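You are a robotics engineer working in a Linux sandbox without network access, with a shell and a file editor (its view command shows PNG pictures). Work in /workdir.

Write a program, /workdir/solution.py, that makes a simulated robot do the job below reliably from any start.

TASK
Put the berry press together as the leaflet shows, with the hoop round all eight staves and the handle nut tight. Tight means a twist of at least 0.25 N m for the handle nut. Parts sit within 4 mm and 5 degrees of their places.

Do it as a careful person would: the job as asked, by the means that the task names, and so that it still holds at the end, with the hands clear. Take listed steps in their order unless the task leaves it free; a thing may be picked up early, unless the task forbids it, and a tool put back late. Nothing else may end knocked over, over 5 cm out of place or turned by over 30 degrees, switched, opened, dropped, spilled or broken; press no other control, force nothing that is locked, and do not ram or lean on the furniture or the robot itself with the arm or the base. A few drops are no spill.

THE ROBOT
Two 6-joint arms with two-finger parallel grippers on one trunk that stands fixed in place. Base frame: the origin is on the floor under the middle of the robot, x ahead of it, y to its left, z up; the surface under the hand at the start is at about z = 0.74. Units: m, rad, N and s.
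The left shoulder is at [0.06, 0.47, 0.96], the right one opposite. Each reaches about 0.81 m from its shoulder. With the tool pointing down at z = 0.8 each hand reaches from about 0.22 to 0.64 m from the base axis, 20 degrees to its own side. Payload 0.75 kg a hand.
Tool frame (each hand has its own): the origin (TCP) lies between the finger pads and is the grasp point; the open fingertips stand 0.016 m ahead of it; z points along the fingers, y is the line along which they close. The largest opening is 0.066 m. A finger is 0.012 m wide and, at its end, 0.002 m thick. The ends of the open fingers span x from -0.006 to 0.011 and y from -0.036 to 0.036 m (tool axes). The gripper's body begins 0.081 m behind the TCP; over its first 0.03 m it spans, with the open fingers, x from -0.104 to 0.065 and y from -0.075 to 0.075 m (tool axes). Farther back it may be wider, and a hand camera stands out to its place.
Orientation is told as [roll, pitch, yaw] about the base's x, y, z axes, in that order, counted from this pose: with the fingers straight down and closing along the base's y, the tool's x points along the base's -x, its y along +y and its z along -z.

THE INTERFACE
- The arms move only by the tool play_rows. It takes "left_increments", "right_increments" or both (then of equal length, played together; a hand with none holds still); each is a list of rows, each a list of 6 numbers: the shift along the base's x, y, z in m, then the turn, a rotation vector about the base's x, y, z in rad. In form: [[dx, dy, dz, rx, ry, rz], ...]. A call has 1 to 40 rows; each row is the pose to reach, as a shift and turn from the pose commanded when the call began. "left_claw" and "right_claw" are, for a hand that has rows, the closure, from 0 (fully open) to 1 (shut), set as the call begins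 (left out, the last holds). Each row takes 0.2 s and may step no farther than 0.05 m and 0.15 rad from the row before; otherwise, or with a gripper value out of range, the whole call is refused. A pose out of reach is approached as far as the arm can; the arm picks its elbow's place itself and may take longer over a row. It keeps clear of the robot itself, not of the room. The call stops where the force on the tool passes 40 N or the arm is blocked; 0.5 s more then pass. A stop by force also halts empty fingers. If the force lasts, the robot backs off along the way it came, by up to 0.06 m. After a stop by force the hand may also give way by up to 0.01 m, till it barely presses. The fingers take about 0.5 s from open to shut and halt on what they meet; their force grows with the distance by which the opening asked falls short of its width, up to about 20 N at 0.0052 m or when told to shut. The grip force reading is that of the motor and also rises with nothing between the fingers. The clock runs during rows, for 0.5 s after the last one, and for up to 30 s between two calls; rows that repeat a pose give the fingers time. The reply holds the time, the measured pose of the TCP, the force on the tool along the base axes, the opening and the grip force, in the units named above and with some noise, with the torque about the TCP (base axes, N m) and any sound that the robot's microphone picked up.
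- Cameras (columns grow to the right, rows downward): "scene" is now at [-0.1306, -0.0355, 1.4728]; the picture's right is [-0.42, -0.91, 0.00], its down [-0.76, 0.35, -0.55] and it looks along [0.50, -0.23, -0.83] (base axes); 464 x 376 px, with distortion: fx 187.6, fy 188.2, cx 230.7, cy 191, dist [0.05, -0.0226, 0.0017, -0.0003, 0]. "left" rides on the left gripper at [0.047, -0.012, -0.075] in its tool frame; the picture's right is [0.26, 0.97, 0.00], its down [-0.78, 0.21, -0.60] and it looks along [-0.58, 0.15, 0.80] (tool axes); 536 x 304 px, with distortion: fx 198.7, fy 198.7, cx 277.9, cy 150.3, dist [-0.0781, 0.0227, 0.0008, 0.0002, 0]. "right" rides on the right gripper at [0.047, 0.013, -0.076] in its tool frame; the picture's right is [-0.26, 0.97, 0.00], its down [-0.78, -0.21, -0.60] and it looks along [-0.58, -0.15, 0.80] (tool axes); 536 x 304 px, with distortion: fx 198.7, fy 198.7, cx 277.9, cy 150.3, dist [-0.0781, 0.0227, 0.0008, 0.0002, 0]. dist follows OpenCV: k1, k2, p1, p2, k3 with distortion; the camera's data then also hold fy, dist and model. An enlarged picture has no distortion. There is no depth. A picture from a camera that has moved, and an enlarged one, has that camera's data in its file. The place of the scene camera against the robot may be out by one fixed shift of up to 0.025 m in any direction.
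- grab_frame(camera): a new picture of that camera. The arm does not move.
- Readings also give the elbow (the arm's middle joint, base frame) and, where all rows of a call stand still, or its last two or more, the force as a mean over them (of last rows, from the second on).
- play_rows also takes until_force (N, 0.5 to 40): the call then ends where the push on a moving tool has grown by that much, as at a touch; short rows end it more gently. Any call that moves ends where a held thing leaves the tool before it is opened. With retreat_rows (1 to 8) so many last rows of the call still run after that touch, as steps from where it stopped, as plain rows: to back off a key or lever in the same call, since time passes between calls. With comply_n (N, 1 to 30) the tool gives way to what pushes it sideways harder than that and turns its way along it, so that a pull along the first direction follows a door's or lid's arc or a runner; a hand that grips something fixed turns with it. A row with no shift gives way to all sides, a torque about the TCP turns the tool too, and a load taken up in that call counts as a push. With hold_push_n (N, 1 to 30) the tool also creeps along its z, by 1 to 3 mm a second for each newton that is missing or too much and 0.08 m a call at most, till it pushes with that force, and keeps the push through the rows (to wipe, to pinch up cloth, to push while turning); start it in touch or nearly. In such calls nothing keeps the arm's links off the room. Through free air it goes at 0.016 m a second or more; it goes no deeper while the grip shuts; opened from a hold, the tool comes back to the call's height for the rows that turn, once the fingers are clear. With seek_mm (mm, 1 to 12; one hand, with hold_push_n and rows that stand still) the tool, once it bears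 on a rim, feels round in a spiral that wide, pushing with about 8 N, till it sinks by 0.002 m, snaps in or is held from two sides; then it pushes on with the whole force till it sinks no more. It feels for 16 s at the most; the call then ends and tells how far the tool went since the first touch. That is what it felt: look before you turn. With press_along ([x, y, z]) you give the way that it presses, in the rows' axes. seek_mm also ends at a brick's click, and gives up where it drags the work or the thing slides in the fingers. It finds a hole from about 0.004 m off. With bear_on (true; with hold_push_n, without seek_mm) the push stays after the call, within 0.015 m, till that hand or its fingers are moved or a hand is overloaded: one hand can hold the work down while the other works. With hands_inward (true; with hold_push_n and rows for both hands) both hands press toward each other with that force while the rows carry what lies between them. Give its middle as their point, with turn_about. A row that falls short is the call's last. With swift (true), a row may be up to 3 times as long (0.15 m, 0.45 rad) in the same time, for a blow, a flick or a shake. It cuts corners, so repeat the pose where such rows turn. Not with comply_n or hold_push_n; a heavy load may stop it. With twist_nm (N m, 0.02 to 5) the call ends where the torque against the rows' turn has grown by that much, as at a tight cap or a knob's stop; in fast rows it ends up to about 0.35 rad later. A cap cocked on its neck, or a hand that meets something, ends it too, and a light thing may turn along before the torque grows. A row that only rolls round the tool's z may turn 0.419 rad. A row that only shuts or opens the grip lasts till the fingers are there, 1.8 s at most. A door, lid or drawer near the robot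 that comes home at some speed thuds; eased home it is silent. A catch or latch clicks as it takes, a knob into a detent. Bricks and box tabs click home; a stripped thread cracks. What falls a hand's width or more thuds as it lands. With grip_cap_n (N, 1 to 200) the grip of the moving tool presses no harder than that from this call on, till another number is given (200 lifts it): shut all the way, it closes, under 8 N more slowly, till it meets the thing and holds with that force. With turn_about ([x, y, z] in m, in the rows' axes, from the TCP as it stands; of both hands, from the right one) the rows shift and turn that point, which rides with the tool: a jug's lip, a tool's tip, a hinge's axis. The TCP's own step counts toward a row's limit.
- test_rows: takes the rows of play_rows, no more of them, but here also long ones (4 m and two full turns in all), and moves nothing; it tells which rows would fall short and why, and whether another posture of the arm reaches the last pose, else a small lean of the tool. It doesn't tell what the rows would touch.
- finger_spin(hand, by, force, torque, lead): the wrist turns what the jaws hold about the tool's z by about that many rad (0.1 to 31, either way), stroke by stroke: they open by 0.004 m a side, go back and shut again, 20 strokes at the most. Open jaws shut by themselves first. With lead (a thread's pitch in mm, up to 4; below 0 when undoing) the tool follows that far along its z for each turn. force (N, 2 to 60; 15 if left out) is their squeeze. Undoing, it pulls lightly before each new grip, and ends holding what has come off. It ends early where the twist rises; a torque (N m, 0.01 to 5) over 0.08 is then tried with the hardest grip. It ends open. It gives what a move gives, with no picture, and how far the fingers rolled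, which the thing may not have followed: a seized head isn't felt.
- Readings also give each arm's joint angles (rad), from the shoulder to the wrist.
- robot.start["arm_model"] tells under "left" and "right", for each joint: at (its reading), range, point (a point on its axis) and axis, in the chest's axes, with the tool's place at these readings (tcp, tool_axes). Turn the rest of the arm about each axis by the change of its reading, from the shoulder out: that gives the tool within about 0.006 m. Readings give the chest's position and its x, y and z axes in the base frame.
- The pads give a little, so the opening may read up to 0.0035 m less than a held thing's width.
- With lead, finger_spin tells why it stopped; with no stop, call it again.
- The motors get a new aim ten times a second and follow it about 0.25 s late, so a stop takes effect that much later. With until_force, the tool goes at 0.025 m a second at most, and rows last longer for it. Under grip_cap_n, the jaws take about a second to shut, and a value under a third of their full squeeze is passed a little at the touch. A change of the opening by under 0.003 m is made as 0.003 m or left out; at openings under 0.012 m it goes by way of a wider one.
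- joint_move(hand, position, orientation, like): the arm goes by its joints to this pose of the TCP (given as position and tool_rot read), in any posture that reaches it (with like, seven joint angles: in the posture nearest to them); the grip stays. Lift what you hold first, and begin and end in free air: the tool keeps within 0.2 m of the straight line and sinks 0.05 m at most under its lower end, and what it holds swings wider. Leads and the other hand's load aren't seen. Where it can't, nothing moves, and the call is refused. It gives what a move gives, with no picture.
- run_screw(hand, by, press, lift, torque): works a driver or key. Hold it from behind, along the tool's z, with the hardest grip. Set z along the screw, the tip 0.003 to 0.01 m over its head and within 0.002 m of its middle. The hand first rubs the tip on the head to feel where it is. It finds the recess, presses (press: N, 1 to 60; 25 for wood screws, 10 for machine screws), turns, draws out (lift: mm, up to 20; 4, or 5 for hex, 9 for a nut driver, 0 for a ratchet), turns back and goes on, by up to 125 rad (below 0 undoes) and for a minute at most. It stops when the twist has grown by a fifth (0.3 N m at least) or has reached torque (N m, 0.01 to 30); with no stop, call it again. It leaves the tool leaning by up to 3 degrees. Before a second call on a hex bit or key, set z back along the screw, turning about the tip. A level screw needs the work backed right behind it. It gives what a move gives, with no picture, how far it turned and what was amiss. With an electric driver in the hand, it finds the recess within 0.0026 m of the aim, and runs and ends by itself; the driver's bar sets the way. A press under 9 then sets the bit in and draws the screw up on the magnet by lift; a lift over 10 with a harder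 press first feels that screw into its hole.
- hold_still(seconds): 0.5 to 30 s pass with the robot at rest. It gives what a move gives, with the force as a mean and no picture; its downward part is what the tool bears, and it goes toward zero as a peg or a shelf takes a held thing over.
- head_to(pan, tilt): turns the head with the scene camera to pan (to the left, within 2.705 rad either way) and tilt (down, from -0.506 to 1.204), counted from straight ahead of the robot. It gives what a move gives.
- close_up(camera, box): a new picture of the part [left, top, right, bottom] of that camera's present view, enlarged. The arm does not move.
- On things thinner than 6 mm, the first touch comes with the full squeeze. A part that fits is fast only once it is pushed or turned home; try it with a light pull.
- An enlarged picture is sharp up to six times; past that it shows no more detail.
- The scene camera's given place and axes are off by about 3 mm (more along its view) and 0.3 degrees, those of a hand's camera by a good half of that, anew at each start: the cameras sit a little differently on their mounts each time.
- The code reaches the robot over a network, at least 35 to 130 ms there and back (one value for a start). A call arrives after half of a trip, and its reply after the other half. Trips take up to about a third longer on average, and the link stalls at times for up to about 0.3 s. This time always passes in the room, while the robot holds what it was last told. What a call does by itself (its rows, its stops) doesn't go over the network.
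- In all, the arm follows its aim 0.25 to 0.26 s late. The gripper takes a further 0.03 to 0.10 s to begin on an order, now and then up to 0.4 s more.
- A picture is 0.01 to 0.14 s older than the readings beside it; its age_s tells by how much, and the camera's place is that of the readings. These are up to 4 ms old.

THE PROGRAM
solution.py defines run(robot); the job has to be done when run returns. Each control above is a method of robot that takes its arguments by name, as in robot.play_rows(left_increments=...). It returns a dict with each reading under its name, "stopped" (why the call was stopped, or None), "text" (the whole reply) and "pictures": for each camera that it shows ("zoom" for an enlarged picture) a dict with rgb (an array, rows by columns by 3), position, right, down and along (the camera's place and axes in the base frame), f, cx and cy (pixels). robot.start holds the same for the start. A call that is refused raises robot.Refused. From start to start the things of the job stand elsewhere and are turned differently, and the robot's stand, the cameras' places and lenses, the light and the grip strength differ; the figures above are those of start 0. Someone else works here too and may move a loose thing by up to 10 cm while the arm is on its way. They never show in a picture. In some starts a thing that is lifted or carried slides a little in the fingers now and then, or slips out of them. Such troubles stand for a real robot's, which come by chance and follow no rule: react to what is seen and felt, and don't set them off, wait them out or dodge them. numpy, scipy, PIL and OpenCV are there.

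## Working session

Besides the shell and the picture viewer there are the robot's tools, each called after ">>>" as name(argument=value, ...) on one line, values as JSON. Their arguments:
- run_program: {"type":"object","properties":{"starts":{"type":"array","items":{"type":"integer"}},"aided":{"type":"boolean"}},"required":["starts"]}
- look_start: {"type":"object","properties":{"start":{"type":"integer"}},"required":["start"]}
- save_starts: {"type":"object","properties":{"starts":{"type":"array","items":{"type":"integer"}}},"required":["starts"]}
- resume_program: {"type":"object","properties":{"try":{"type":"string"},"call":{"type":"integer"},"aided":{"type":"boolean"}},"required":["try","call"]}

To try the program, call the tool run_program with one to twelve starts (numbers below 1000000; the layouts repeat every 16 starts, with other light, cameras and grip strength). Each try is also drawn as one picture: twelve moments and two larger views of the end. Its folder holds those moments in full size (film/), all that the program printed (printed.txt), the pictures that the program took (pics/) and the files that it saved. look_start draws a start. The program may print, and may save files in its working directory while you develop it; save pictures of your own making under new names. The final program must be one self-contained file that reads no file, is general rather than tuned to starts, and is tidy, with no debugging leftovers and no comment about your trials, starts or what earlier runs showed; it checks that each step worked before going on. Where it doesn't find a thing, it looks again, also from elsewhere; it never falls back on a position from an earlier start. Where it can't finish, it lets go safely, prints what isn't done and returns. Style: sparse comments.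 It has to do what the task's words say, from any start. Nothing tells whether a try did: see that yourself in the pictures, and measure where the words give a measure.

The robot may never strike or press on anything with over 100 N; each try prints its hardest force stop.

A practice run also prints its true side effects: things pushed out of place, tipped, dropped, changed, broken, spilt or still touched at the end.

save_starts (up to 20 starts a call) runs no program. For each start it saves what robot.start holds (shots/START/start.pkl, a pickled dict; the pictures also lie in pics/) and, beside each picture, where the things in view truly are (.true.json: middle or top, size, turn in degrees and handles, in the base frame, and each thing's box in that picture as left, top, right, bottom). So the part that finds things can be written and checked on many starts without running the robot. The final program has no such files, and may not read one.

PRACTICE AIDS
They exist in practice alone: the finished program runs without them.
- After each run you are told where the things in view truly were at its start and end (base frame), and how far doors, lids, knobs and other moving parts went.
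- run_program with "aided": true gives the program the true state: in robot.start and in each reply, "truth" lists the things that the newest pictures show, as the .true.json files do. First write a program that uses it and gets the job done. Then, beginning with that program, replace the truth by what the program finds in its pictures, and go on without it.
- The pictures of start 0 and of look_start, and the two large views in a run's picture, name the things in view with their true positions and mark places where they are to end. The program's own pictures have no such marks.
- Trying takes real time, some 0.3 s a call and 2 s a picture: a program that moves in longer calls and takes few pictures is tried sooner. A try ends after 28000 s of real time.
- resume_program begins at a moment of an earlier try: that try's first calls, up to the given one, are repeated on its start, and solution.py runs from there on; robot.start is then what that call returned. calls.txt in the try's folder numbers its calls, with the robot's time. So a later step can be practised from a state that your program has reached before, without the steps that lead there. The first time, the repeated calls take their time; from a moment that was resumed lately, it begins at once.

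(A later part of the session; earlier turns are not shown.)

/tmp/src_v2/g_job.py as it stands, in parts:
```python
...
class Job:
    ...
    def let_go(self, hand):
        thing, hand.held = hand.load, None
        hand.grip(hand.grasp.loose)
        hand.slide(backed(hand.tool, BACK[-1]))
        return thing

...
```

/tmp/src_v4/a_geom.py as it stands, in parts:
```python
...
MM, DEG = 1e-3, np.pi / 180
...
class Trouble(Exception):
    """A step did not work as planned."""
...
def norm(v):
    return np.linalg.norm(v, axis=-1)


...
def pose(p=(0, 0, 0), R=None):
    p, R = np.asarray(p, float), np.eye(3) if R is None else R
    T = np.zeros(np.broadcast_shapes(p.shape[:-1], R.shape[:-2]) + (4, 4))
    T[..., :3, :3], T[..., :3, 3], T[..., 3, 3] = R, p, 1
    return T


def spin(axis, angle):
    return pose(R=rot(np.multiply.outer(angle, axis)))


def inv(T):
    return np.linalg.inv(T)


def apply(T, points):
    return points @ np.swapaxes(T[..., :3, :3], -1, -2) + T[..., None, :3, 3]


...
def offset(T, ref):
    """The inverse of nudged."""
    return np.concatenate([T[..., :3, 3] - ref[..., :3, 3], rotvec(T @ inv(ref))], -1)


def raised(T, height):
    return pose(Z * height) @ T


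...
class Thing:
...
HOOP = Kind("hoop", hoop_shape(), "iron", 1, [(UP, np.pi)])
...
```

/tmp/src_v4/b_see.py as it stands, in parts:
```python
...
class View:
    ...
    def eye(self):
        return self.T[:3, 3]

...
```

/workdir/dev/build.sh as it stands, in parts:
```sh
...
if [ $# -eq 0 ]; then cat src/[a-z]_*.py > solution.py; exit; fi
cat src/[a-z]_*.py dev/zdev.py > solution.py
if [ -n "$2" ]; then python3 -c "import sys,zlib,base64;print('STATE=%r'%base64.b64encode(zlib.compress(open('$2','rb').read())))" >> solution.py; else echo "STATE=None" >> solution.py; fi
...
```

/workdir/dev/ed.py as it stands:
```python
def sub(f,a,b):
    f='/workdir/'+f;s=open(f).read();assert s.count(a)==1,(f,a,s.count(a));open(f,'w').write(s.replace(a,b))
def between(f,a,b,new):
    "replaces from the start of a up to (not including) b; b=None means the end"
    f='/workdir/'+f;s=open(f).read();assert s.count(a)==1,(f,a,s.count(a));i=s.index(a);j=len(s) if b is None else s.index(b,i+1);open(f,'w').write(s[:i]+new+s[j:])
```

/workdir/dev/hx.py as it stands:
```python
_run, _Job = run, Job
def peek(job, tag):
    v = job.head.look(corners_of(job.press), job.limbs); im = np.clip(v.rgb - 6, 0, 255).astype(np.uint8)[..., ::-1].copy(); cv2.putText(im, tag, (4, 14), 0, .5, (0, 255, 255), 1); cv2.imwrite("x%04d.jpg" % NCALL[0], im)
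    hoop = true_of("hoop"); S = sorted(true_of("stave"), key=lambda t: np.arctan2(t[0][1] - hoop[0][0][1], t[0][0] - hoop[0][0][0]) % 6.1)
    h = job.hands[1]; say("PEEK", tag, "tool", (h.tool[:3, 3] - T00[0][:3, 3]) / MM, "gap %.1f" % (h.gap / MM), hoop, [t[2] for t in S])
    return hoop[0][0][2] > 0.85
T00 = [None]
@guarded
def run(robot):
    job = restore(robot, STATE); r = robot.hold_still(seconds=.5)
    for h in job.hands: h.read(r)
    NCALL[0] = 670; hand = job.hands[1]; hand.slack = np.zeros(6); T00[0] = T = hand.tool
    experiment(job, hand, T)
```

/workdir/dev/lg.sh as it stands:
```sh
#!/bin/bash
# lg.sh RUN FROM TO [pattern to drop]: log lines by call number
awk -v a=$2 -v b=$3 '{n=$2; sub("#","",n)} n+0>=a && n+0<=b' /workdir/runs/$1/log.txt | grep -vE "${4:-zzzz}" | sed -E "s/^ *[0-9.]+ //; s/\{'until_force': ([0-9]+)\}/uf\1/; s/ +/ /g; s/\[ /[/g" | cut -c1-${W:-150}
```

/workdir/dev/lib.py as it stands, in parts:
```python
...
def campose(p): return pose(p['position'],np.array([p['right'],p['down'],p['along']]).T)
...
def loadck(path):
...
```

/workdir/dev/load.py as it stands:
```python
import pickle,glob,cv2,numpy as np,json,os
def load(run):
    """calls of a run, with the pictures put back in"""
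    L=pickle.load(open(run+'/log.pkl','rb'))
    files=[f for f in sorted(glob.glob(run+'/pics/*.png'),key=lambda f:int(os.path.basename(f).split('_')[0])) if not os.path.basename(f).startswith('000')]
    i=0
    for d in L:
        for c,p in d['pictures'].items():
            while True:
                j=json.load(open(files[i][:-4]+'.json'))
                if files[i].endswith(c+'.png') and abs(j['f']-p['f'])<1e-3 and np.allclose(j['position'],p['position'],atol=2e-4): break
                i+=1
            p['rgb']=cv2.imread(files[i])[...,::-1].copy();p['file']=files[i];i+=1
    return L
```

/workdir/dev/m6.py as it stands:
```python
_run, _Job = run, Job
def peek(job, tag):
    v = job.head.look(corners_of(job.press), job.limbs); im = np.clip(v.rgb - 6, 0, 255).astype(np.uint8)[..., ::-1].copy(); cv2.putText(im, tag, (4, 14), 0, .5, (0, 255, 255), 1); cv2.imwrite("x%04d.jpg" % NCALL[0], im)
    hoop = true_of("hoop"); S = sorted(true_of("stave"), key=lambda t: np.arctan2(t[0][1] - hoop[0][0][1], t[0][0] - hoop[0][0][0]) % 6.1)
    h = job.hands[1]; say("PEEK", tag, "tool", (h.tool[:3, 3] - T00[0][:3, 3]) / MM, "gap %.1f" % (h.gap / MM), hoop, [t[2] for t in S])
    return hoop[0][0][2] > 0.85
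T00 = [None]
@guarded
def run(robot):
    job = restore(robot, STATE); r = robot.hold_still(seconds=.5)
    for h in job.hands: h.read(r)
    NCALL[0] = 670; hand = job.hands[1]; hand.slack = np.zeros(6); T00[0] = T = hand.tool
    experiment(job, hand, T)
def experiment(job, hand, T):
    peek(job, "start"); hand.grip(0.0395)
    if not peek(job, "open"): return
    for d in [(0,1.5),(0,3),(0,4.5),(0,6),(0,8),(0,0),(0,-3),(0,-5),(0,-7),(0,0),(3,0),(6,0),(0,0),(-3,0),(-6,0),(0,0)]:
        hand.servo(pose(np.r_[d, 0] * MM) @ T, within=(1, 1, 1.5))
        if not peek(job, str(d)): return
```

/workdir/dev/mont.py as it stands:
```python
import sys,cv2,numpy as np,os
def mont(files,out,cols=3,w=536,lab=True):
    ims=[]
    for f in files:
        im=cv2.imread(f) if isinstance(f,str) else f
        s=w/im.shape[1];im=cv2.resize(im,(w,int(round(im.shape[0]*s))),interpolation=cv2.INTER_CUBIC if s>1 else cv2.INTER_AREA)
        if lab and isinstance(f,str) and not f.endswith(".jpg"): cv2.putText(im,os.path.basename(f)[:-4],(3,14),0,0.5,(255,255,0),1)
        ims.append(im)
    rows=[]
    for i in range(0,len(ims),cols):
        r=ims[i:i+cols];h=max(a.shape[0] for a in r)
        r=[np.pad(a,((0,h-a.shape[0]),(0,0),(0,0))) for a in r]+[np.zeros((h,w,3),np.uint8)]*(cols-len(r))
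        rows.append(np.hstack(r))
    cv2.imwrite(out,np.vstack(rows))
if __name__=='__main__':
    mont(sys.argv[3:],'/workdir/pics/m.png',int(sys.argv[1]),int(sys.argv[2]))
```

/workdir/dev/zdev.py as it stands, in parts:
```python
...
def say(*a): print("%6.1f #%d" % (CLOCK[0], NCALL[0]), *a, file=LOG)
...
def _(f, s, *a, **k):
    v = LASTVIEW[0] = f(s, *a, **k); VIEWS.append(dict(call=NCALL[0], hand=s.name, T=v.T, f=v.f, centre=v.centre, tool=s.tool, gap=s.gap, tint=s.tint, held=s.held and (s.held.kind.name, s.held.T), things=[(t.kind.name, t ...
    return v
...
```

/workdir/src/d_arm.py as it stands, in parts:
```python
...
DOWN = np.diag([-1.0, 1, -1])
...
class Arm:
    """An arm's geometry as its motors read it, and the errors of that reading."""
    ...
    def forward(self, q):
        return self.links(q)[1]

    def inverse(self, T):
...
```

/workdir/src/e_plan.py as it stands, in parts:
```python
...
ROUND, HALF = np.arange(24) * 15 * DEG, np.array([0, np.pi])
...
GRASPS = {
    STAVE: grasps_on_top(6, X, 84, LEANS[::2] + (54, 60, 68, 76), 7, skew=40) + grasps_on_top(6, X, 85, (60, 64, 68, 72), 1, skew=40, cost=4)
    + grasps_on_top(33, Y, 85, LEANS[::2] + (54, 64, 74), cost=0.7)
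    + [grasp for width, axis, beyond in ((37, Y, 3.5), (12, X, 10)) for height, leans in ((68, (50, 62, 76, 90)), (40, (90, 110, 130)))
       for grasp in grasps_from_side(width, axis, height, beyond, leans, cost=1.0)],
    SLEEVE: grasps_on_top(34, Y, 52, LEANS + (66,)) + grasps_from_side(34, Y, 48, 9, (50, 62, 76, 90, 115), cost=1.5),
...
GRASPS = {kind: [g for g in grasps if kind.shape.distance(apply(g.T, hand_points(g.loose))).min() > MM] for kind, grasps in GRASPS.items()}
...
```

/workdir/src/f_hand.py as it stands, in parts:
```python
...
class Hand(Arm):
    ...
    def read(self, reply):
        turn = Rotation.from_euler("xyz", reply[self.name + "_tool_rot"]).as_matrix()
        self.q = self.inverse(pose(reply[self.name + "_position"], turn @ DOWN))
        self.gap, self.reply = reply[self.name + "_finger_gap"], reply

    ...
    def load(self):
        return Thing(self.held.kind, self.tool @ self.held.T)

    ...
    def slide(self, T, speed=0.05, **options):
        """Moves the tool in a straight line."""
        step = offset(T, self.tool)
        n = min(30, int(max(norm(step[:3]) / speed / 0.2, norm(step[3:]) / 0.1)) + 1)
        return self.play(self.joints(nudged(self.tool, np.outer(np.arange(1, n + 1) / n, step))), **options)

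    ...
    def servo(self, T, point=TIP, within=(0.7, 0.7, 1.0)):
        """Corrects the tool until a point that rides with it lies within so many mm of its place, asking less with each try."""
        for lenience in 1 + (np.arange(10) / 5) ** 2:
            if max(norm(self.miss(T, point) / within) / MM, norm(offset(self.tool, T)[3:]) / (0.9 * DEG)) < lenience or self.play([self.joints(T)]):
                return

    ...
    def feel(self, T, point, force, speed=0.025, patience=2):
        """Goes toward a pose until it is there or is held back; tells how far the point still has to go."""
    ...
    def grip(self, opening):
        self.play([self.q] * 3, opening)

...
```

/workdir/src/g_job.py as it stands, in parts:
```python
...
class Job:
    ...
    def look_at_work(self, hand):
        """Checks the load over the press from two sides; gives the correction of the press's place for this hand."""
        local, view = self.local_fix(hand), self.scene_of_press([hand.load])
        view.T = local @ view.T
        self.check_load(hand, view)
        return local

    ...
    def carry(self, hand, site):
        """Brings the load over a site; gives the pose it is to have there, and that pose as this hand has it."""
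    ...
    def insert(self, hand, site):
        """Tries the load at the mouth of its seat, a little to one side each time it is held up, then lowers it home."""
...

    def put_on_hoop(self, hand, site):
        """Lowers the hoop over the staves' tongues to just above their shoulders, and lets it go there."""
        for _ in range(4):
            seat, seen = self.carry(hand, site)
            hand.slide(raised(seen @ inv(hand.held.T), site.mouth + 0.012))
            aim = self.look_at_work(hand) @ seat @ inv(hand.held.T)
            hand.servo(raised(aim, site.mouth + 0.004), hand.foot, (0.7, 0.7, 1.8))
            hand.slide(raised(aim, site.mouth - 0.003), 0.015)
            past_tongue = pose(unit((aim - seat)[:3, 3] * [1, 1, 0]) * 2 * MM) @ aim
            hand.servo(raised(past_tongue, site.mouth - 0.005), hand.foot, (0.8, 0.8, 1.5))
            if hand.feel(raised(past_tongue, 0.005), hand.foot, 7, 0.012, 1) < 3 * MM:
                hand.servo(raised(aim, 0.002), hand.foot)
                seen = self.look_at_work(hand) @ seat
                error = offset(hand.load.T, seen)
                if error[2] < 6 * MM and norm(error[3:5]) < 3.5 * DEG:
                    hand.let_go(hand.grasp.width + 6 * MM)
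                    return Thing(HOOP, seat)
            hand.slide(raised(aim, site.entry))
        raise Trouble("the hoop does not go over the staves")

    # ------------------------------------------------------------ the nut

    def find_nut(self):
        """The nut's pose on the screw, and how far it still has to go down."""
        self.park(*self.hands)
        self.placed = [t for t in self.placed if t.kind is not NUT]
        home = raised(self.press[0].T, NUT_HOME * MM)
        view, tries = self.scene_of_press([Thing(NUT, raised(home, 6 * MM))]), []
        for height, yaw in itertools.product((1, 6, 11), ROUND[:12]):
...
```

View /workdir/pics/m.png

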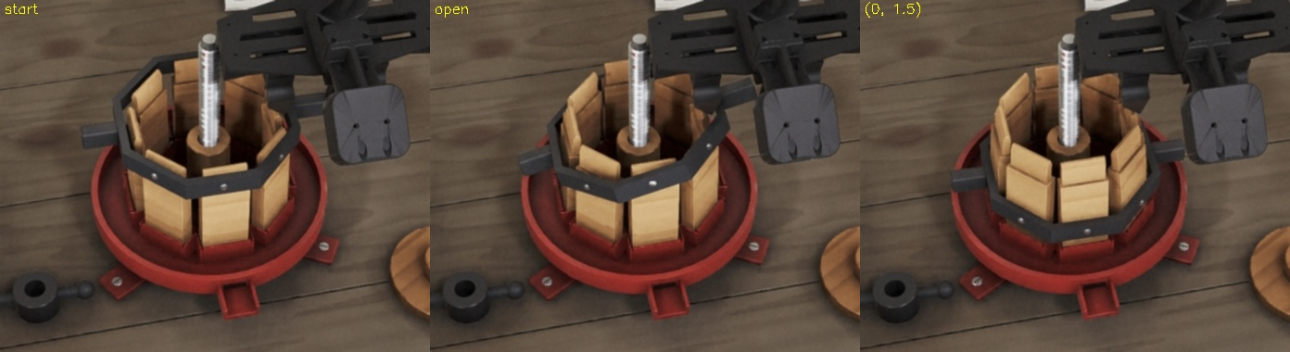

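```bash
cd /workdir/dev; export OMP_NUM_THREADS=1 OPENBLAS_NUM_THREADS=1; cat > t5.py <<'E'
from lib import *
np.set_printoptions(precision=1)
for d in sorted(glob.glob('/workdir/runs/023_start*/loads.pkl')):
    L=[l for l in pickle.load(open(d,'rb')) if l['hand']['held'][0]=='hoop']
    for l in L[-2:]:
        T=l['truth'];h=[t for t in T if 'hoop' in t['name']][0];sl=[t for t in T if 'sleeve' in t['name']];B=[x for x in l['hand']['things'] if x[0]=='base'][0][1]
        S=[t for t in T if 'stave' in t['name']];c=np.array(h['centre']);est=apply(l['hand']['tool']@l['after'],HOOP.shape.centre)[0]
        S.sort(key=lambda t:(np.arctan2(*(np.array(t['centre'])-c)[1::-1])+.3)%6.283)
        print(d[14:25],l['call'],l['hand']['hand'][0],'side %+.0f'%np.sign(l['hand']['tool'][1,3]-B[1,3]),'true',c/MM,'sleeve',sl and np.array(sl[0]['centre'][:2])/MM,'est-base',(est-B[:3,3])/MM,h['yaw'],[t['tilt'] for t in S])
E
python3 t5.py; python3 -c "
import json,glob
t=json.load(open(glob.glob('/workdir/shots/6/pics/*scene.true.json')[0]));print(t[0] if isinstance(t,list) else list(t)[:5])"; grep -h "press sup" ../runs/023_start22/log.txt | tail -3
```

```text
023_start19 475 r side +1 true [ 442. -351.  900.] sleeve [ 445. -349.] est-base [ -2.8  -1.5 160.4] -90.0 [0, 0, 0, 0, 0, 0, 0, 0]
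023_start19 489 r side +1 true [ 445. -350.  866.] sleeve [ 445. -349.] est-base [ -0.3  -1.  126. ] -90.0 [0, 0, 3, 0, 0, 0, 0, 0]
023_start22 649 r side -1 true [ 443. -150.  901.] sleeve [ 444. -149.] est-base [ -2.3  -0.5 161.9] 90.0 [0, 0, 0, 0, 0, 0, 0, 0]
023_start22 669 r side -1 true [ 447. -147.  865.] sleeve [ 444. -149.] est-base [  1.7   3.3 125.7] 90.0 [0, 0, 0, 0, 1, 2, 5, 0]
023_start23 467 r side +1 true [ 444. -204.  898.] sleeve [ 445. -200.] est-base [ -0.6  -3.5 157.9] -89.0 [0, 0, 0, 0, 0, 0, 0, 0]
023_start23 487 r side +1 true [ 446. -201.  867.] sleeve [ 445. -200.] est-base [  0.7  -0.3 126.6] -90.0 [1, 0, 3, 0, 0, 0, 0, 0]
023_start25 664 r side -1 true [ 492. -203.  901.] sleeve [ 495. -199.] est-base [ -2.4  -2.5 160.5] 90.0 [0, 0, 0, 0, 0, 0, 0, 0]
023_start25 680 r side -1 true [ 496. -201.  865.] sleeve [ 495. -199.] est-base [  1.6  -0.7 124.9] 90.0 [0, 0, 0, 1, 0, 0, 2, 0]
023_start26 604 r side -1 true [ 443. -203.  896.] sleeve [ 446. -200.] est-base [ -1.3  -3.4 155.6] -90.0 [0, 0, 0, 0, 0, 0, 0, 0]
023_start26 622 r side -1 true [ 445. -202.  866.] sleeve [ 446. -200.] est-base [  0.5  -2.  125.6] -90.0 [0, 1, 2, 1, 0, 4, 0, 0]
023_start27 595 r side -1 true [494. -55. 904.] sleeve [494. -50.] est-base [ -1.2  -4.8 164.1] -90.0 [0, 0, 0, 0, 0, 0, 0, 0]
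023_start27 609 r side -1 true [495. -50. 865.] sleeve [494. -50.] est-base [ -0.5  -0.2 124.7] -90.0 [0, 0, 0, 0, 0, 0, 4, 0]
['time_s', 'things']
1470.2 #1008   press sup 0.00 seen 5 [ 0. -0.  0.] [-0. -0. -0.]
1489.1 #1022   press sup 0.00 seen 0 [0. 0. 0.] [0. 0. 0.]
1557.0 #1073   press sup 0.00 seen 0 [0. 0. 0.] [0. 0. 0.]
```

```bash
cd /workdir; python3 - <<'E'
import sys;sys.path.insert(0,'dev')
from ed import *
f='src/g_job.py'
between(f,'    def put_on_hoop(','    # ------------------------------------------------------------ the nut','''    def put_on_hoop(self, hand, site):
        """Lowers the hoop over the staves' tongues to just above their shoulders, and lets it go there."""
        for _ in range(4):
            seat, seen = self.carry(hand, site)
            hand.slide(raised(seen @ inv(hand.held.T), site.mouth + 0.012))
            aim = self.look_at_work(hand) @ seat @ inv(hand.held.T)
            hand.servo(raised(aim, site.mouth + 0.004), hand.foot, (0.7, 0.7, 1.8))
            hand.slide(raised(aim, site.mouth - 0.003), 0.015)
            past_tongue = pose(seat[:3, 0] * 2 * MM) @ aim
            hand.servo(raised(past_tongue, site.mouth - 0.005), hand.foot, (0.8, 0.8, 1.5))
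            if hand.feel(raised(past_tongue, 0.005), hand.foot, 7, 0.012, 1) < 3 * MM and self.centre_hoop(hand, seat):
                hand.let_go(hand.grasp.width + 6 * MM)
                return Thing(HOOP, seat)
            hand.slide(raised(aim, site.entry))
        raise Trouble("the hoop does not go over the staves")

    def centre_hoop(self, hand, seat):
        """Draws the hoop's free side against the tongues, so that it cannot miss the narrow shoulders; tells whether it lies so."""
        for lenience in 1 + (np.arange(12) / 12) ** 2:
            goal = self.look_at_work(hand) @ seat @ pose(np.array([1.2, 0, 1.3]) * MM)
            error = offset(inv(goal) @ hand.load.T, np.eye(4))
            if norm(error / [1.3 * MM, 0.9 * MM, 1.5 * MM, 2 * DEG, 2 * DEG, 2 * DEG]) < lenience:
                return True
            hand.servo(goal @ inv(hand.held.T), hand.foot)
        return False

''')
sub('dev/zdev.py','''    v = LASTVIEW[0] = f(s, *a, **k); VIEWS''','''    T = s.tool; v = LASTVIEW[0] = f(s, *a, **k)
    if norm(offset(s.tool, T)[:3]) > .3 * MM: say("     creep", offset(s.tool, T)[:3] / MM)
    VIEWS''')
E
python3 - <<'E'
import pickle
l=[l for l in pickle.load(open('/workdir/runs/023_start22/loads.pkl','rb')) if l['call']==669][0]
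s=open('/workdir/dev/hx.py').read()
s=s.replace("    experiment(job, hand, T)","""    hand.held = Thing(HOOP, np.array(%s)); hand.grasp = GRASPS[HOOP][0]
    seat = min(job.steps[3][1][0].T @ spin(Z, HALF), key=lambda S: norm(offset(S, hand.load.T)))
    experiment(job, hand, seat)"""%l['after'].round(6).tolist())
open('/workdir/dev/hx.py','w').write(s)
E
cat dev/hx.py > dev/m6.py; cat >> dev/m6.py <<'E'
def experiment(job, hand, seat):
    say("CENTRED", job.centre_hoop(hand, seat), (hand.load.T - seat)[:3, 3] / MM); T00[0] = T = hand.tool
    peek(job, "start"); hand.grip(0.0395)
    if not peek(job, "open"): return
    for d in [(0,2),(0,4),(0,6),(0,8),(0,0),(0,-3),(0,-5),(0,-7),(0,0),(3,0),(6,0),(0,0),(-3,0),(-6,0),(0,0)]:
        hand.servo(pose(np.r_[d, 0] * MM) @ T, within=(1.5, 1.5, 2))
        if not peek(job, str(d)): return
E
dev/build.sh m6.py runs/023_start22/ck0624.pkl
```

```text
(no output)
```

>>> resume_program(try="023_start22", call=669, aided=true)

```text
start 22: the program ran to its end; ended at 1056 s after 91 calls; force stops 0; side effects: berry stave is still touched; picture: runs/025_start22/film.png
truly, at the start (base frame, m): screw sleeve middle [0.572, 0.167, 0.775], turned -116.0 degrees; oak pressing disc middle [0.346, -0.33, 0.754], turned -61.0 degrees; spacer block middle [0.612, 0.082, 0.749], turned 123.0 degrees; spacer block middle [0.322, 0.302, 0.749], turned -21.0 degrees; thrust head middle [0.3, -0.523, 0.748], turned -153.0 degrees; brass ring middle [0.44, -0.601, 0.744], turned -121.0 degrees; basket stave middle [0.277, 0.075, 0.79], turned 17.0 degrees; basket stave middle [0.26, -0.15, 0.746], turned 8.0 degrees; basket stave middle [0.283, -0.086, 0.79], turned -41.0 degrees; basket stave middle [0.35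, 0.217, 0.79], turned -90.0 degrees; basket stave middle [0.298, 0.16, 0.79], turned -53.0 degrees; basket stave middle [0.608, -0.117, 0.79], turned -140.0 degrees; basket stave middle [0.415, 0.316, 0.79], turned -82.0 degrees; basket stave middle [0.493, 0.34, 0.79], turned -101.0 degrees; iron hoop middle [0.53, -0.399, 0.748], turned -6.0 degrees; handle nut middle [0.388, 0.003, 0.752], turned -93.0 degrees
truly, at the end (base frame, m): screw sleeve middle [0.444, -0.149, 0.811], turned -90.0 degrees; oak pressing disc middle [0.346, -0.33, 0.754], turned -61.0 degrees; spacer block middle [0.612, 0.082, 0.749], turned 123.0 degrees; spacer block middle [0.322, 0.302, 0.749], turned -21.0 degrees; thrust head middle [0.3, -0.523, 0.748], turned -153.0 degrees; brass ring middle [0.44, -0.601, 0.744], turned -121.0 degrees; basket stave middle [0.485, -0.109, 0.826], turned -135.0 degrees; basket stave middle [0.387, -0.15, 0.826], turned 0.0 degrees; basket stave middle [0.504, -0.15, 0.826], turned 0.0 degrees; basket stave middle [0.445, -0.203, 0.827], turned -90.0 degrees; basket stave middle [0.445, -0.092, 0.826], turned -90.0 degrees; basket stave middle [0.404, -0.191, 0.826], turned -135.0 degrees; basket stave middle [0.486, -0.191, 0.826], turned -45.0 degrees; basket stave middle [0.405, -0.109, 0.826], turned 135.0 degrees; iron hoop middle [0.445, -0.15, 0.864], turned 91.0 degrees; handle nut middle [0.388, 0.003, 0.752], turned -93.0 degrees
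```

```bash
cd /workdir; W=130 dev/lg.sh 025_start22 0 9999 "last|press\(scene"
```

```text
#671 creep [0.4 1.8 -0.1]
#671 press sup 0.90 seen 524 [0.5 0.5 0.5] [-0.2 -0.2 -0.1]
#673 load sup 0.82 seen 395 [0. 0.1 0. ] [-0. 0. 0.] truth [1.2 0.6 0.7]
#674 play r 1 err [0.2 -0.3 -0.4] [0. 0. -0.2] q 1.79 0.83 F [9. 4.6 -4.4] gap 33.7 
#675 creep [0.6 1.4 0. ]
#675 press sup 0.90 seen 491 [0.5 0.3 0.6] [-0.1 -0.2 -0. ]
#677 load sup 0.82 seen 393 [-0.1 -0. -0.2] [0.2 -0. -0. ] truth [0.4 0.8 0.4]
#678 play r 1 err [-1. -0.7 -0.3] [0. 0. -0.2] q 1.80 0.83 F [10.8 7.6 -3.9] gap 33.7 
#679 play r 1 err [-1.7 -1. -0.4] [-0.2 0.4 0.1] q 1.79 0.84 F [-1.7 -1.5 -4.4] gap 33.7 
#680 play r 1 err [-0.4 0.2 -0.1] [-0. -0. 0.2] q 1.79 0.83 F [-3.8 -3. -3.3] gap 33.7 
#681 creep [0.3 1.8 0. ]
#681 press sup 0.87 seen 480 [0.4 0.3 0.5] [-0.1 -0.2 0. ]
#683 load sup 0.83 seen 396 [-0.1 0. 0.1] [-0.1 0.1 -0.1] truth [0.3 0.6 0.7]
#684 play r 1 err [-0.3 -1.2 0.3] [-0.3 -0.1 -0.1] q 1.79 0.84 F [-5.1 -5.7 -4.6] gap 33.7 
#685 play r 1 err [-0.5 -0.1 -0.1] [-0.1 0.1 -0. ] q 1.79 0.84 F [-10.2 -6.9 -3.5] gap 33.7 
#686 creep [0.3 1.8 -0.2]
#686 press sup 0.88 seen 479 [0.4 0.4 0.4] [-0.1 -0.2 0. ]
#688 load sup 0.83 seen 398 [0. 0. 0.] [0. -0.1 0. ] truth [0.5 0.4 0.3]
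#689 play r 1 err [-0.1 -0.5 -0. ] [-0.2 0.2 0.1] q 1.79 0.84 F [0. 0.9 -1.8] gap 33.7 
#690 creep [0.4 1.5 -0. ]
#690 press sup 0.89 seen 480 [0.4 0.3 0.4] [-0.1 -0.1 0.1]
#692 load sup 0.82 seen 389 [0. -0.1 0. ] [0. -0.1 0. ] truth [0.8 0.8 0.2]
#692 CENTRED True [0.3 0.5 1.7]
#693 PEEK start tool [0. 0. 0.] gap 33.7 [([0.445, -0.15, 0.865], 90.0, 0)] [0, 0, 0, 0, 0, 0, 3, 0]
#694 play r 3 err [0.5 -2.8 0.3] [-0.4 -0.1 -0.1] q 1.79 0.84 F [2.7 0.7 0. ] gap 39.4 
#695 PEEK open tool [0.5 -2.7 0.3] gap 39.4 [([0.445, -0.15, 0.864], 90.0, 0)] [0, 0, 0, 0, 0, 0, 4, 0]
#696 play r 1 err [1.1 -3. 1.2] [0.2 -0.1 -0.5] q 1.79 0.84 F [-8.9 -9.9 -1.2] gap 39.2 
#697 play r 1 err [1.6 -2.1 1.5] [0.2 -0.1 -0.5] q 1.78 0.84 F [-9.1 -11.8 0.2] gap 39.0 
#698 play r 1 err [2.4 -1.3 1.9] [-0.1 -0.5 -0. ] q 1.78 0.84 F [-6.4 -8.6 2. ] gap 39.0 
#699 play r 1 err [2.1 -0.8 1.7] [-0. -0.4 0.1] q 1.78 0.84 F [-0.7 -4.9 3.8] gap 39.0 
#700 play r 1 err [1.4 -0.4 1.5] [0.2 -0.2 -0. ] q 1.78 0.84 F [0.1 -7.6 4.4] gap 39.0 
#701 PEEK (0, 2) tool [1.3 1.6 1.5] gap 39.0 [([0.445, -0.149, 0.864], 90.0, 0)] [0, 0, 1, 0, 0, 7, 0, 0]
#702 play r 1 err [1. -2. 1.2] [-0. -0.1 -0.3] q 1.78 0.84 F [-7.6 -13.6 6. ] gap 38.9 
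#703 play r 1 err [1.2 -1.5 1. ] [-0.1 -0.1 -0.2] q 1.77 0.85 F [-8.9 -14.1 6.7] gap 38.8 
#704 play r 1 err [1.7 -0.9 1.3] [0. -0.1 -0.2] q 1.77 0.85 F [-0.3 -9.2 10.5] gap 38.5 
#705 play r 1 err [1.9 -0.7 1.2] [-0. -0.2 -0.2] q 1.77 0.85 F [-0.3 -9.4 11.3] gap 38.5 
#706 PEEK (0, 4) tool [1.8 3.3 1.2] gap 38.5 [([0.446, -0.147, 0.864], 90.0, 0)] [1, 2, 1, 0, 1, 8, 0, 0]
#707 play r 1 err [1.9 -2.7 1.2] [0.1 -0.1 -0.2] q 1.77 0.84 F [0.3 -9.1 12.5] gap 38.5 
#708 play r 1 err [1.8 -2.5 1.1] [0.1 -0.1 -0.3] q 1.77 0.84 F [0. -12.6 13. ] gap 38.4 
#709 play r 1 err [1.7 -2.2 0.9] [0.1 -0.1 -0.5] q 1.77 0.85 F [-5.2 -16.5 12.8] gap 38.4 
#710 play r 1 err [1.7 -1.7 0.8] [-0.1 -0. 0.1] q 1.77 0.85 F [-4.8 -16. 14.3] gap 38.1 
#711 play r 1 err [1.5 -1.5 0.8] [-0. -0.1 -0.2] q 1.77 0.85 F [-3.3 -17.1 14.9] gap 38.0 
#712 PEEK (0, 6) tool [1.5 4.5 0.8] gap 38.0 [([0.446, -0.146, 0.864], 90.0, 0)] [0, 3, 2, 0, 2, 8, 1, 0]
#713 play r 1 err [1.5 -3.2 0.7] [-0.1 -0.1 -0.4] q 1.77 0.85 F [-3.4 -17.6 17. ] gap 38.0 
#714 play r 1 err [2. -2.8 0.6] [-0.1 -0.1 -0.4] q 1.76 0.85 F [-7.8 -24. 15.1] gap 37.6 
#715 play r 1 err [2.2 -2.5 0.7] [-0.2 -0.1 -0.3] q 1.76 0.85 F [-9. -23.4 16.3] gap 37.4 
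#716 play r 1 err [2.1 -2.3 0.7] [-0.2 -0.1 -0.3] q 1.76 0.85 F [1.4 -17.1 18.4] gap 37.3 
#717 play r 1 err [2. -1.8 0.6] [0.1 -0.4 -0.1] q 1.77 0.84 F [5.6 -15.2 18.4] gap 37.2 
#718 PEEK (0, 8) tool [1.9 6.2 0.5] gap 37.2 [([0.445, -0.144, 0.864], 90.0, 0)] [0, 0, 3, 0, 3, 9, 3, 0]
#719 play r 1 err [0.5 5.6 0.4] [0.3 -0.7 0.5] q 1.78 0.83 F [10.8 -8.1 8.3] gap 37.4 
#720 play r 1 err [-2.5 4.7 0.2] [0.5 0. 0.5] q 1.79 0.83 F [7.4 -9. 7.6] gap 37.8 
#721 play r 1 err [-4.1 4.5 -0. ] [0.5 0.4 0.4] q 1.79 0.84 F [1.5 -11.8 9.7] gap 38.1 
#722 play r 1 err [-4.1 4.3 0.1] [0.2 0.1 0. ] q 1.79 0.84 F [-5.1 -14.8 11.8] gap 38.1 
#723 play r 1 err [-3.3 4.3 0.1] [-0.1 0.2 0.8] q 1.78 0.84 F [-8.6 -13.8 14.5] gap 38.1 
#724 play r 1 err [-2.5 4. 0.5] [0.1 0.2 0.6] q 1.78 0.84 F [-3.6 -7. 15.4] gap 38.2 
#725 play r 1 err [-1.1 3.6 0.1] [0.6 -0.1 0.3] q 1.79 0.83 F [-0.1 -4.3 17.7] gap 38.4 
#726 PEEK (0, 0) tool [-1.1 3.4 0.1] gap 38.4 [([0.445, -0.144, 0.864], 90.0, 0)] [0, 0, 3, 0, 3, 8, 2, 0]
#727 play r 1 err [-1. 4.2 0.3] [0.3 -0.2 0.4] q 1.79 0.83 F [5.2 1.8 10.5] gap 39.0 
#728 play r 1 err [-1.4 2.4 -0.4] [0.3 -0.1 0.3] q 1.80 0.83 F [6.8 4.5 10. ] gap 39.3 
#729 play r 1 err [-2. 0.1 -1.7] [-0.3 0.2 0.1] q 1.80 0.83 F [-3.8 -5.9 8.4] gap 39.5 
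#730 play r 1 err [-1.7 0.2 -1.6] [-0.4 0.4 0. ] q 1.79 0.84 F [-3.4 -2.7 3.4] gap 39.3 
#731 PEEK (0, -3) tool [-1.6 -2.7 -1.6] gap 39.3 [([0.445, -0.149, 0.864], 90.0, 0)] [0, 0, 1, 0, 0, 5, 0, 0]
#732 play r 1 err [-0.6 2. -2.2] [-0. 0.1 0.3] q 1.80 0.83 F [7.2 5. 4. ] gap 39.5 
#733 play r 1 err [-1.3 0.3 -2.3] [0.1 0.4 0.1] q 1.80 0.83 F [8.5 6.7 1.7] gap 39.7 
#734 play r 1 err [-1.1 -1. -2.6] [-0.2 0.2 -0.2] q 1.80 0.83 F [7.2 4.8 -2.2] gap 39.7 
#735 play r 1 err [-2.7 -1.3 -2.8] [-0.2 0.6 -0.2] q 1.81 0.83 F [-2.9 -1.4 -4.8] gap 39.7 
#736 play r 1 err [-0.4 -0.9 -1.7] [-0.3 0.1 0.3] q 1.80 0.83 F [-0.3 -1. -4.9] gap 39.7 
#737 PEEK (0, -5) tool [-0.4 -5.9 -1.6] gap 39.7 [([0.444, -0.152, 0.864], 90.0, 0)] [0, 2, 1, 1, 1, 1, 3, 1]
#738 play r 1 err [0.1 1.9 0.3] [-0. -0.1 0.3] q 1.80 0.83 F [4.1 4.1 -3.4] gap 39.7 
#739 play r 1 err [-0.2 0.7 0.2] [0.2 -0. 0.1] q 1.81 0.82 F [8.7 7.1 -2.6] gap 39.7 
#740 PEEK (0, -7) tool [-0.2 -6.4 0.2] gap 39.7 [([0.444, -0.152, 0.864], 90.0, 0)] [0, 2, 1, 1, 1, 2, 2, 1]
#741 play r 1 err [-0.1 -2.7 0.5] [0.2 -0.1 -0.3] q 1.80 0.83 F [-8.2 -9. 2. ] gap 39.4 
#742 play r 1 err [0.4 -1.5 0.7] [-0.5 -0. -0.2] q 1.78 0.85 F [-9.3 -10.3 3.3] gap 39.2 
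#743 PEEK (0, 0) tool [0.4 -1.3 0.7] gap 39.2 [([0.444, -0.152, 0.864], 90.0, 0)] [0, 2, 1, 1, 1, 1, 5, 1]
#744 play r 1 err [-0.9 -0.2 0.6] [-0.3 0.2 0.1] q 1.77 0.85 F [-13.3 -10.8 5.3] gap 39.0 
#745 PEEK (3, 0) tool [2.1 -0.2 0.7] gap 39.0 [([0.445, -0.151, 0.864], 91.0, 0)] [0, 1, 0, 1, 0, 1, 6, 1]
#746 play r 1 err [-1. 0.2 0.3] [0.1 0.3 0. ] q 1.76 0.85 F [-13.9 -10.6 6.8] gap 39.0 
#747 PEEK (6, 0) tool [5.1 0.2 0.3] gap 39.0 [([0.445, -0.151, 0.864], 91.0, 0)] [0, 1, 0, 1, 0, 1, 7, 1]
#748 play r 1 err [5.7 -0.4 0.8] [0.5 -0.6 -0.2] q 1.78 0.83 F [9.7 3. -0.4] gap 39.2 
#749 play r 1 err [3. -1.9 0.4] [-0. -0.4 -0.2] q 1.78 0.83 F [10.9 3.2 -0.7] gap 39.3 
#750 play r 1 err [-0.8 -1.4 -0.2] [-0.2 0.2 -0.2] q 1.79 0.84 F [5.9 0.4 -0.4] gap 39.3 
#751 PEEK (0, 0) tool [-0.7 -1.4 -0.2] gap 39.3 [([0.445, -0.151, 0.864], 91.0, 0)] [0, 1, 0, 1, 0, 1, 5, 1]
#752 play r 1 err [1.2 -1.1 -0.1] [-0.2 0.1 -0.3] q 1.79 0.84 F [10.3 2.6 0.5] gap 39.0 
#753 play r 1 err [0.1 -0.6 -0.4] [0.3 -0.5 -0.2] q 1.81 0.82 F [10.2 2. 0.2] gap 39.0 
#754 PEEK (-3, 0) tool [-3. -0.7 -0.5] gap 39.0 [([0.445, -0.151, 0.864], 91.0, 0)] [0, 1, 0, 1, 0, 1, 6, 1]
#755 play r 1 err [0.5 -1.2 -0.6] [0.1 0.1 0.2] q 1.81 0.83 F [6.9 -0.7 -1.3] gap 39.2 
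#756 PEEK (-6, 0) tool [-5.5 -1.2 -0.5] gap 39.2 [([0.445, -0.151, 0.864], 91.0, 0)] [0, 1, 0, 1, 0, 1, 7, 1]
#757 play r 1 err [-5.5 0.2 -0.5] [-0.5 0.7 0.6] q 1.79 0.85 F [-9.8 -10.5 4.3] gap 39.0 
#758 play r 1 err [-3. 1.1 -0.4] [-0.4 0.2 0.4] q 1.79 0.84 F [-11.1 -11.6 7.4] gap 39.0 
#759 play r 1 err [-0.1 1. -0.2] [-0.1 0. 0.2] q 1.78 0.84 F [-12.7 -10. 7. ] gap 38.9 
#760 PEEK (0, 0) tool [-0.1 1. -0.1] gap 38.9 [([0.445, -0.15, 0.864], 91.0, 0)] [0, 1, 1, 1, 0, 0, 7, 0]
#760 END real 123
```

```bash
cd /workdir/dev; export OMP_NUM_THREADS=1 OPENBLAS_NUM_THREADS=1; cat > t5.py <<'E'
from lib import *
np.set_printoptions(precision=2)
def tool(r,n): return pose(r[n+'_position'],Rotation.from_euler('xyz',r[n+'_tool_rot']).as_matrix()@DOWN)
for run in ('007_start8','007_start4'):
    L=load('/workdir/runs/'+run);last=None;out=[]
    for d in L:
        if 'left_position' in d: last=d
        for k,p in d.get('pictures',{}).items():
            if last is None or 'position' not in p: continue
            for n in ('left','right'):
                M=inv(tool(last,n))@campose(p)
                if norm(M[:3,3])<.12: out.append((n[0],k,(M[:3,3]/MM).round(1).tolist(),last[n+'_finger_gap']))
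    print(run,len(out))
    for o in out[::max(1,len(out)//12)]: print('  ',o)
for s in range(4):
    st=pickle.load(open('/workdir/shots/%d/start.pkl'%s,'rb'))
    for n in ('left','right'):
        a=Arm(n);T=tool(st,n);print(s,n,(inv(T)@campose(st['pictures'][n]))[:3,3]/MM,(a.forward(a.inverse(T))-T)[:3,3]/MM)
job=loadck('023_start22/ck0624.pkl');print([h.given_mount[:3,3]/MM for h in job.hands])
E
python3 t5.py; cat ../runs/023_start22/pics/000_right.json
```

```text
007_start8 120
   ('r', 'right', [46.7, 12.1, -75.0], 0.0661)
   ('r', 'right', [46.6, 13.0, -75.8], 0.0661)
   ('r', 'right', [47.6, 11.8, -75.8], 0.0661)
   ('r', 'right', [46.4, 12.8, -75.5], 0.0661)
   ('r', 'right', [47.0, 12.6, -75.3], 0.0661)
   ('r', 'right', [46.9, 13.3, -75.5], 0.0661)
   ('l', 'left', [47.0, -13.0, -75.5], 0.0661)
   ('l', 'left', [47.7, -12.5, -75.9], 0.0661)
   ('l', 'left', [47.4, -12.4, -75.2], 0.0661)
   ('l', 'left', [46.8, -12.2, -75.6], 0.0661)
   ('l', 'left', [47.2, -12.7, -75.4], 0.0661)
   ('l', 'left', [47.2, -13.2, -75.1], 0.0661)
007_start4 120
   ('r', 'right', [47.8, 11.6, -75.6], 0.0659)
   ('r', 'right', [47.3, 12.0, -75.8], 0.0659)
   ('r', 'right', [47.1, 13.0, -75.6], 0.0659)
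   ('r', 'right', [47.9, 12.4, -75.7], 0.0659)
   ('r', 'right', [47.9, 11.8, -75.7], 0.0659)
   ('r', 'right', [47.9, 12.7, -75.3], 0.0659)
   ('l', 'left', [47.2, -12.4, -75.2], 0.0659)
   ('l', 'left', [47.5, -12.8, -75.3], 0.0659)
   ('l', 'left', [47.1, -12.4, -75.2], 0.0659)
   ('l', 'left', [46.7, -12.3, -75.1], 0.0659)
   ('l', 'left', [47.7, -12.8, -75.2], 0.0659)
   ('l', 'left', [47.2, -11.9, -75.3], 0.0659)
0 left [ 46.73 -12.5  -75.04] [ 0. -0. -0.]
0 right [ 47.44  11.92 -75.74] [0. 0. 0.]
1 left [ 46.51 -12.71 -75.49] [ 0. -0.  0.]
1 right [ 47.75  12.09 -75.58] [ 0. -0.  0.]
2 left [ 47.79 -12.34 -75.57] [ 0. -0.  0.]
2 right [ 46.57  12.63 -75.64] [0. 0. 0.]
3 left [ 46.92 -12.56 -75.36] [-0.  0. -0.]
3 right [ 47.68  12.79 -75.41] [0. 0. 0.]
[array([ 47.58, -12.59, -75.45]), array([ 46.93,  13.19, -75.69])]
{"position": [0.2543, -0.4569, 1.2322], "right": [0.2528, 0.9675, -0.0043], "down": [0.7866, -0.203, 0.5832], "along": [0.5634, -0.1508, -0.8124], "f": 198.7, "cx": 277.9, "cy": 150.3, "fy": 198.7, "dist": [-0.0781, 0.0227, 0.0008, 0.0002, 0], "model": "radial", "age_s": 0.031}
```

```bash
cd /workdir; ls; wc -l src/*.py; cat dev/build.sh; cat dev/m1.py; ls -d runs/* 2>/dev/null | tail -5
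```

```text
__pycache__
dev
pics
runs
shots
solution.py
src
start0
tab.py
  246 src/a_geom.py
  171 src/b_see.py
  164 src/c_find.py
  152 src/d_arm.py
  177 src/e_plan.py
  275 src/f_hand.py
  543 src/g_job.py
 1728 total
#!/bin/bash
# build.sh [main.py [checkpoint.pkl]] : dev build of solution.py; no arguments = clean build
cd /workdir
if [ $# -eq 0 ]; then cat src/[a-z]_*.py > solution.py; exit; fi
cat src/[a-z]_*.py dev/zdev.py > solution.py
if [ -n "$2" ]; then python3 -c "import sys,zlib,base64;print('STATE=%r'%base64.b64encode(zlib.compress(open('$2','rb').read())))" >> solution.py; else echo "STATE=None" >> solution.py; fi
cat dev/$1 >> solution.py
python3 -m py_compile solution.py
_run, _Job = run, Job
@guarded
def run(robot):
    global Job
    if STATE:
        job = restore(robot, STATE); r = robot.hold_still(seconds=.5)
        for h in job.hands: h.read(r)
        Job = lambda robot: job
    try: _run(robot)
    finally: Job = _Job
    job = JOB[0]; v = job.head.look(corners_of(job.press), job.limbs); shot("end", v, [])
runs/023_start25
runs/023_start26
runs/023_start27
runs/024_start22
runs/025_start22
```

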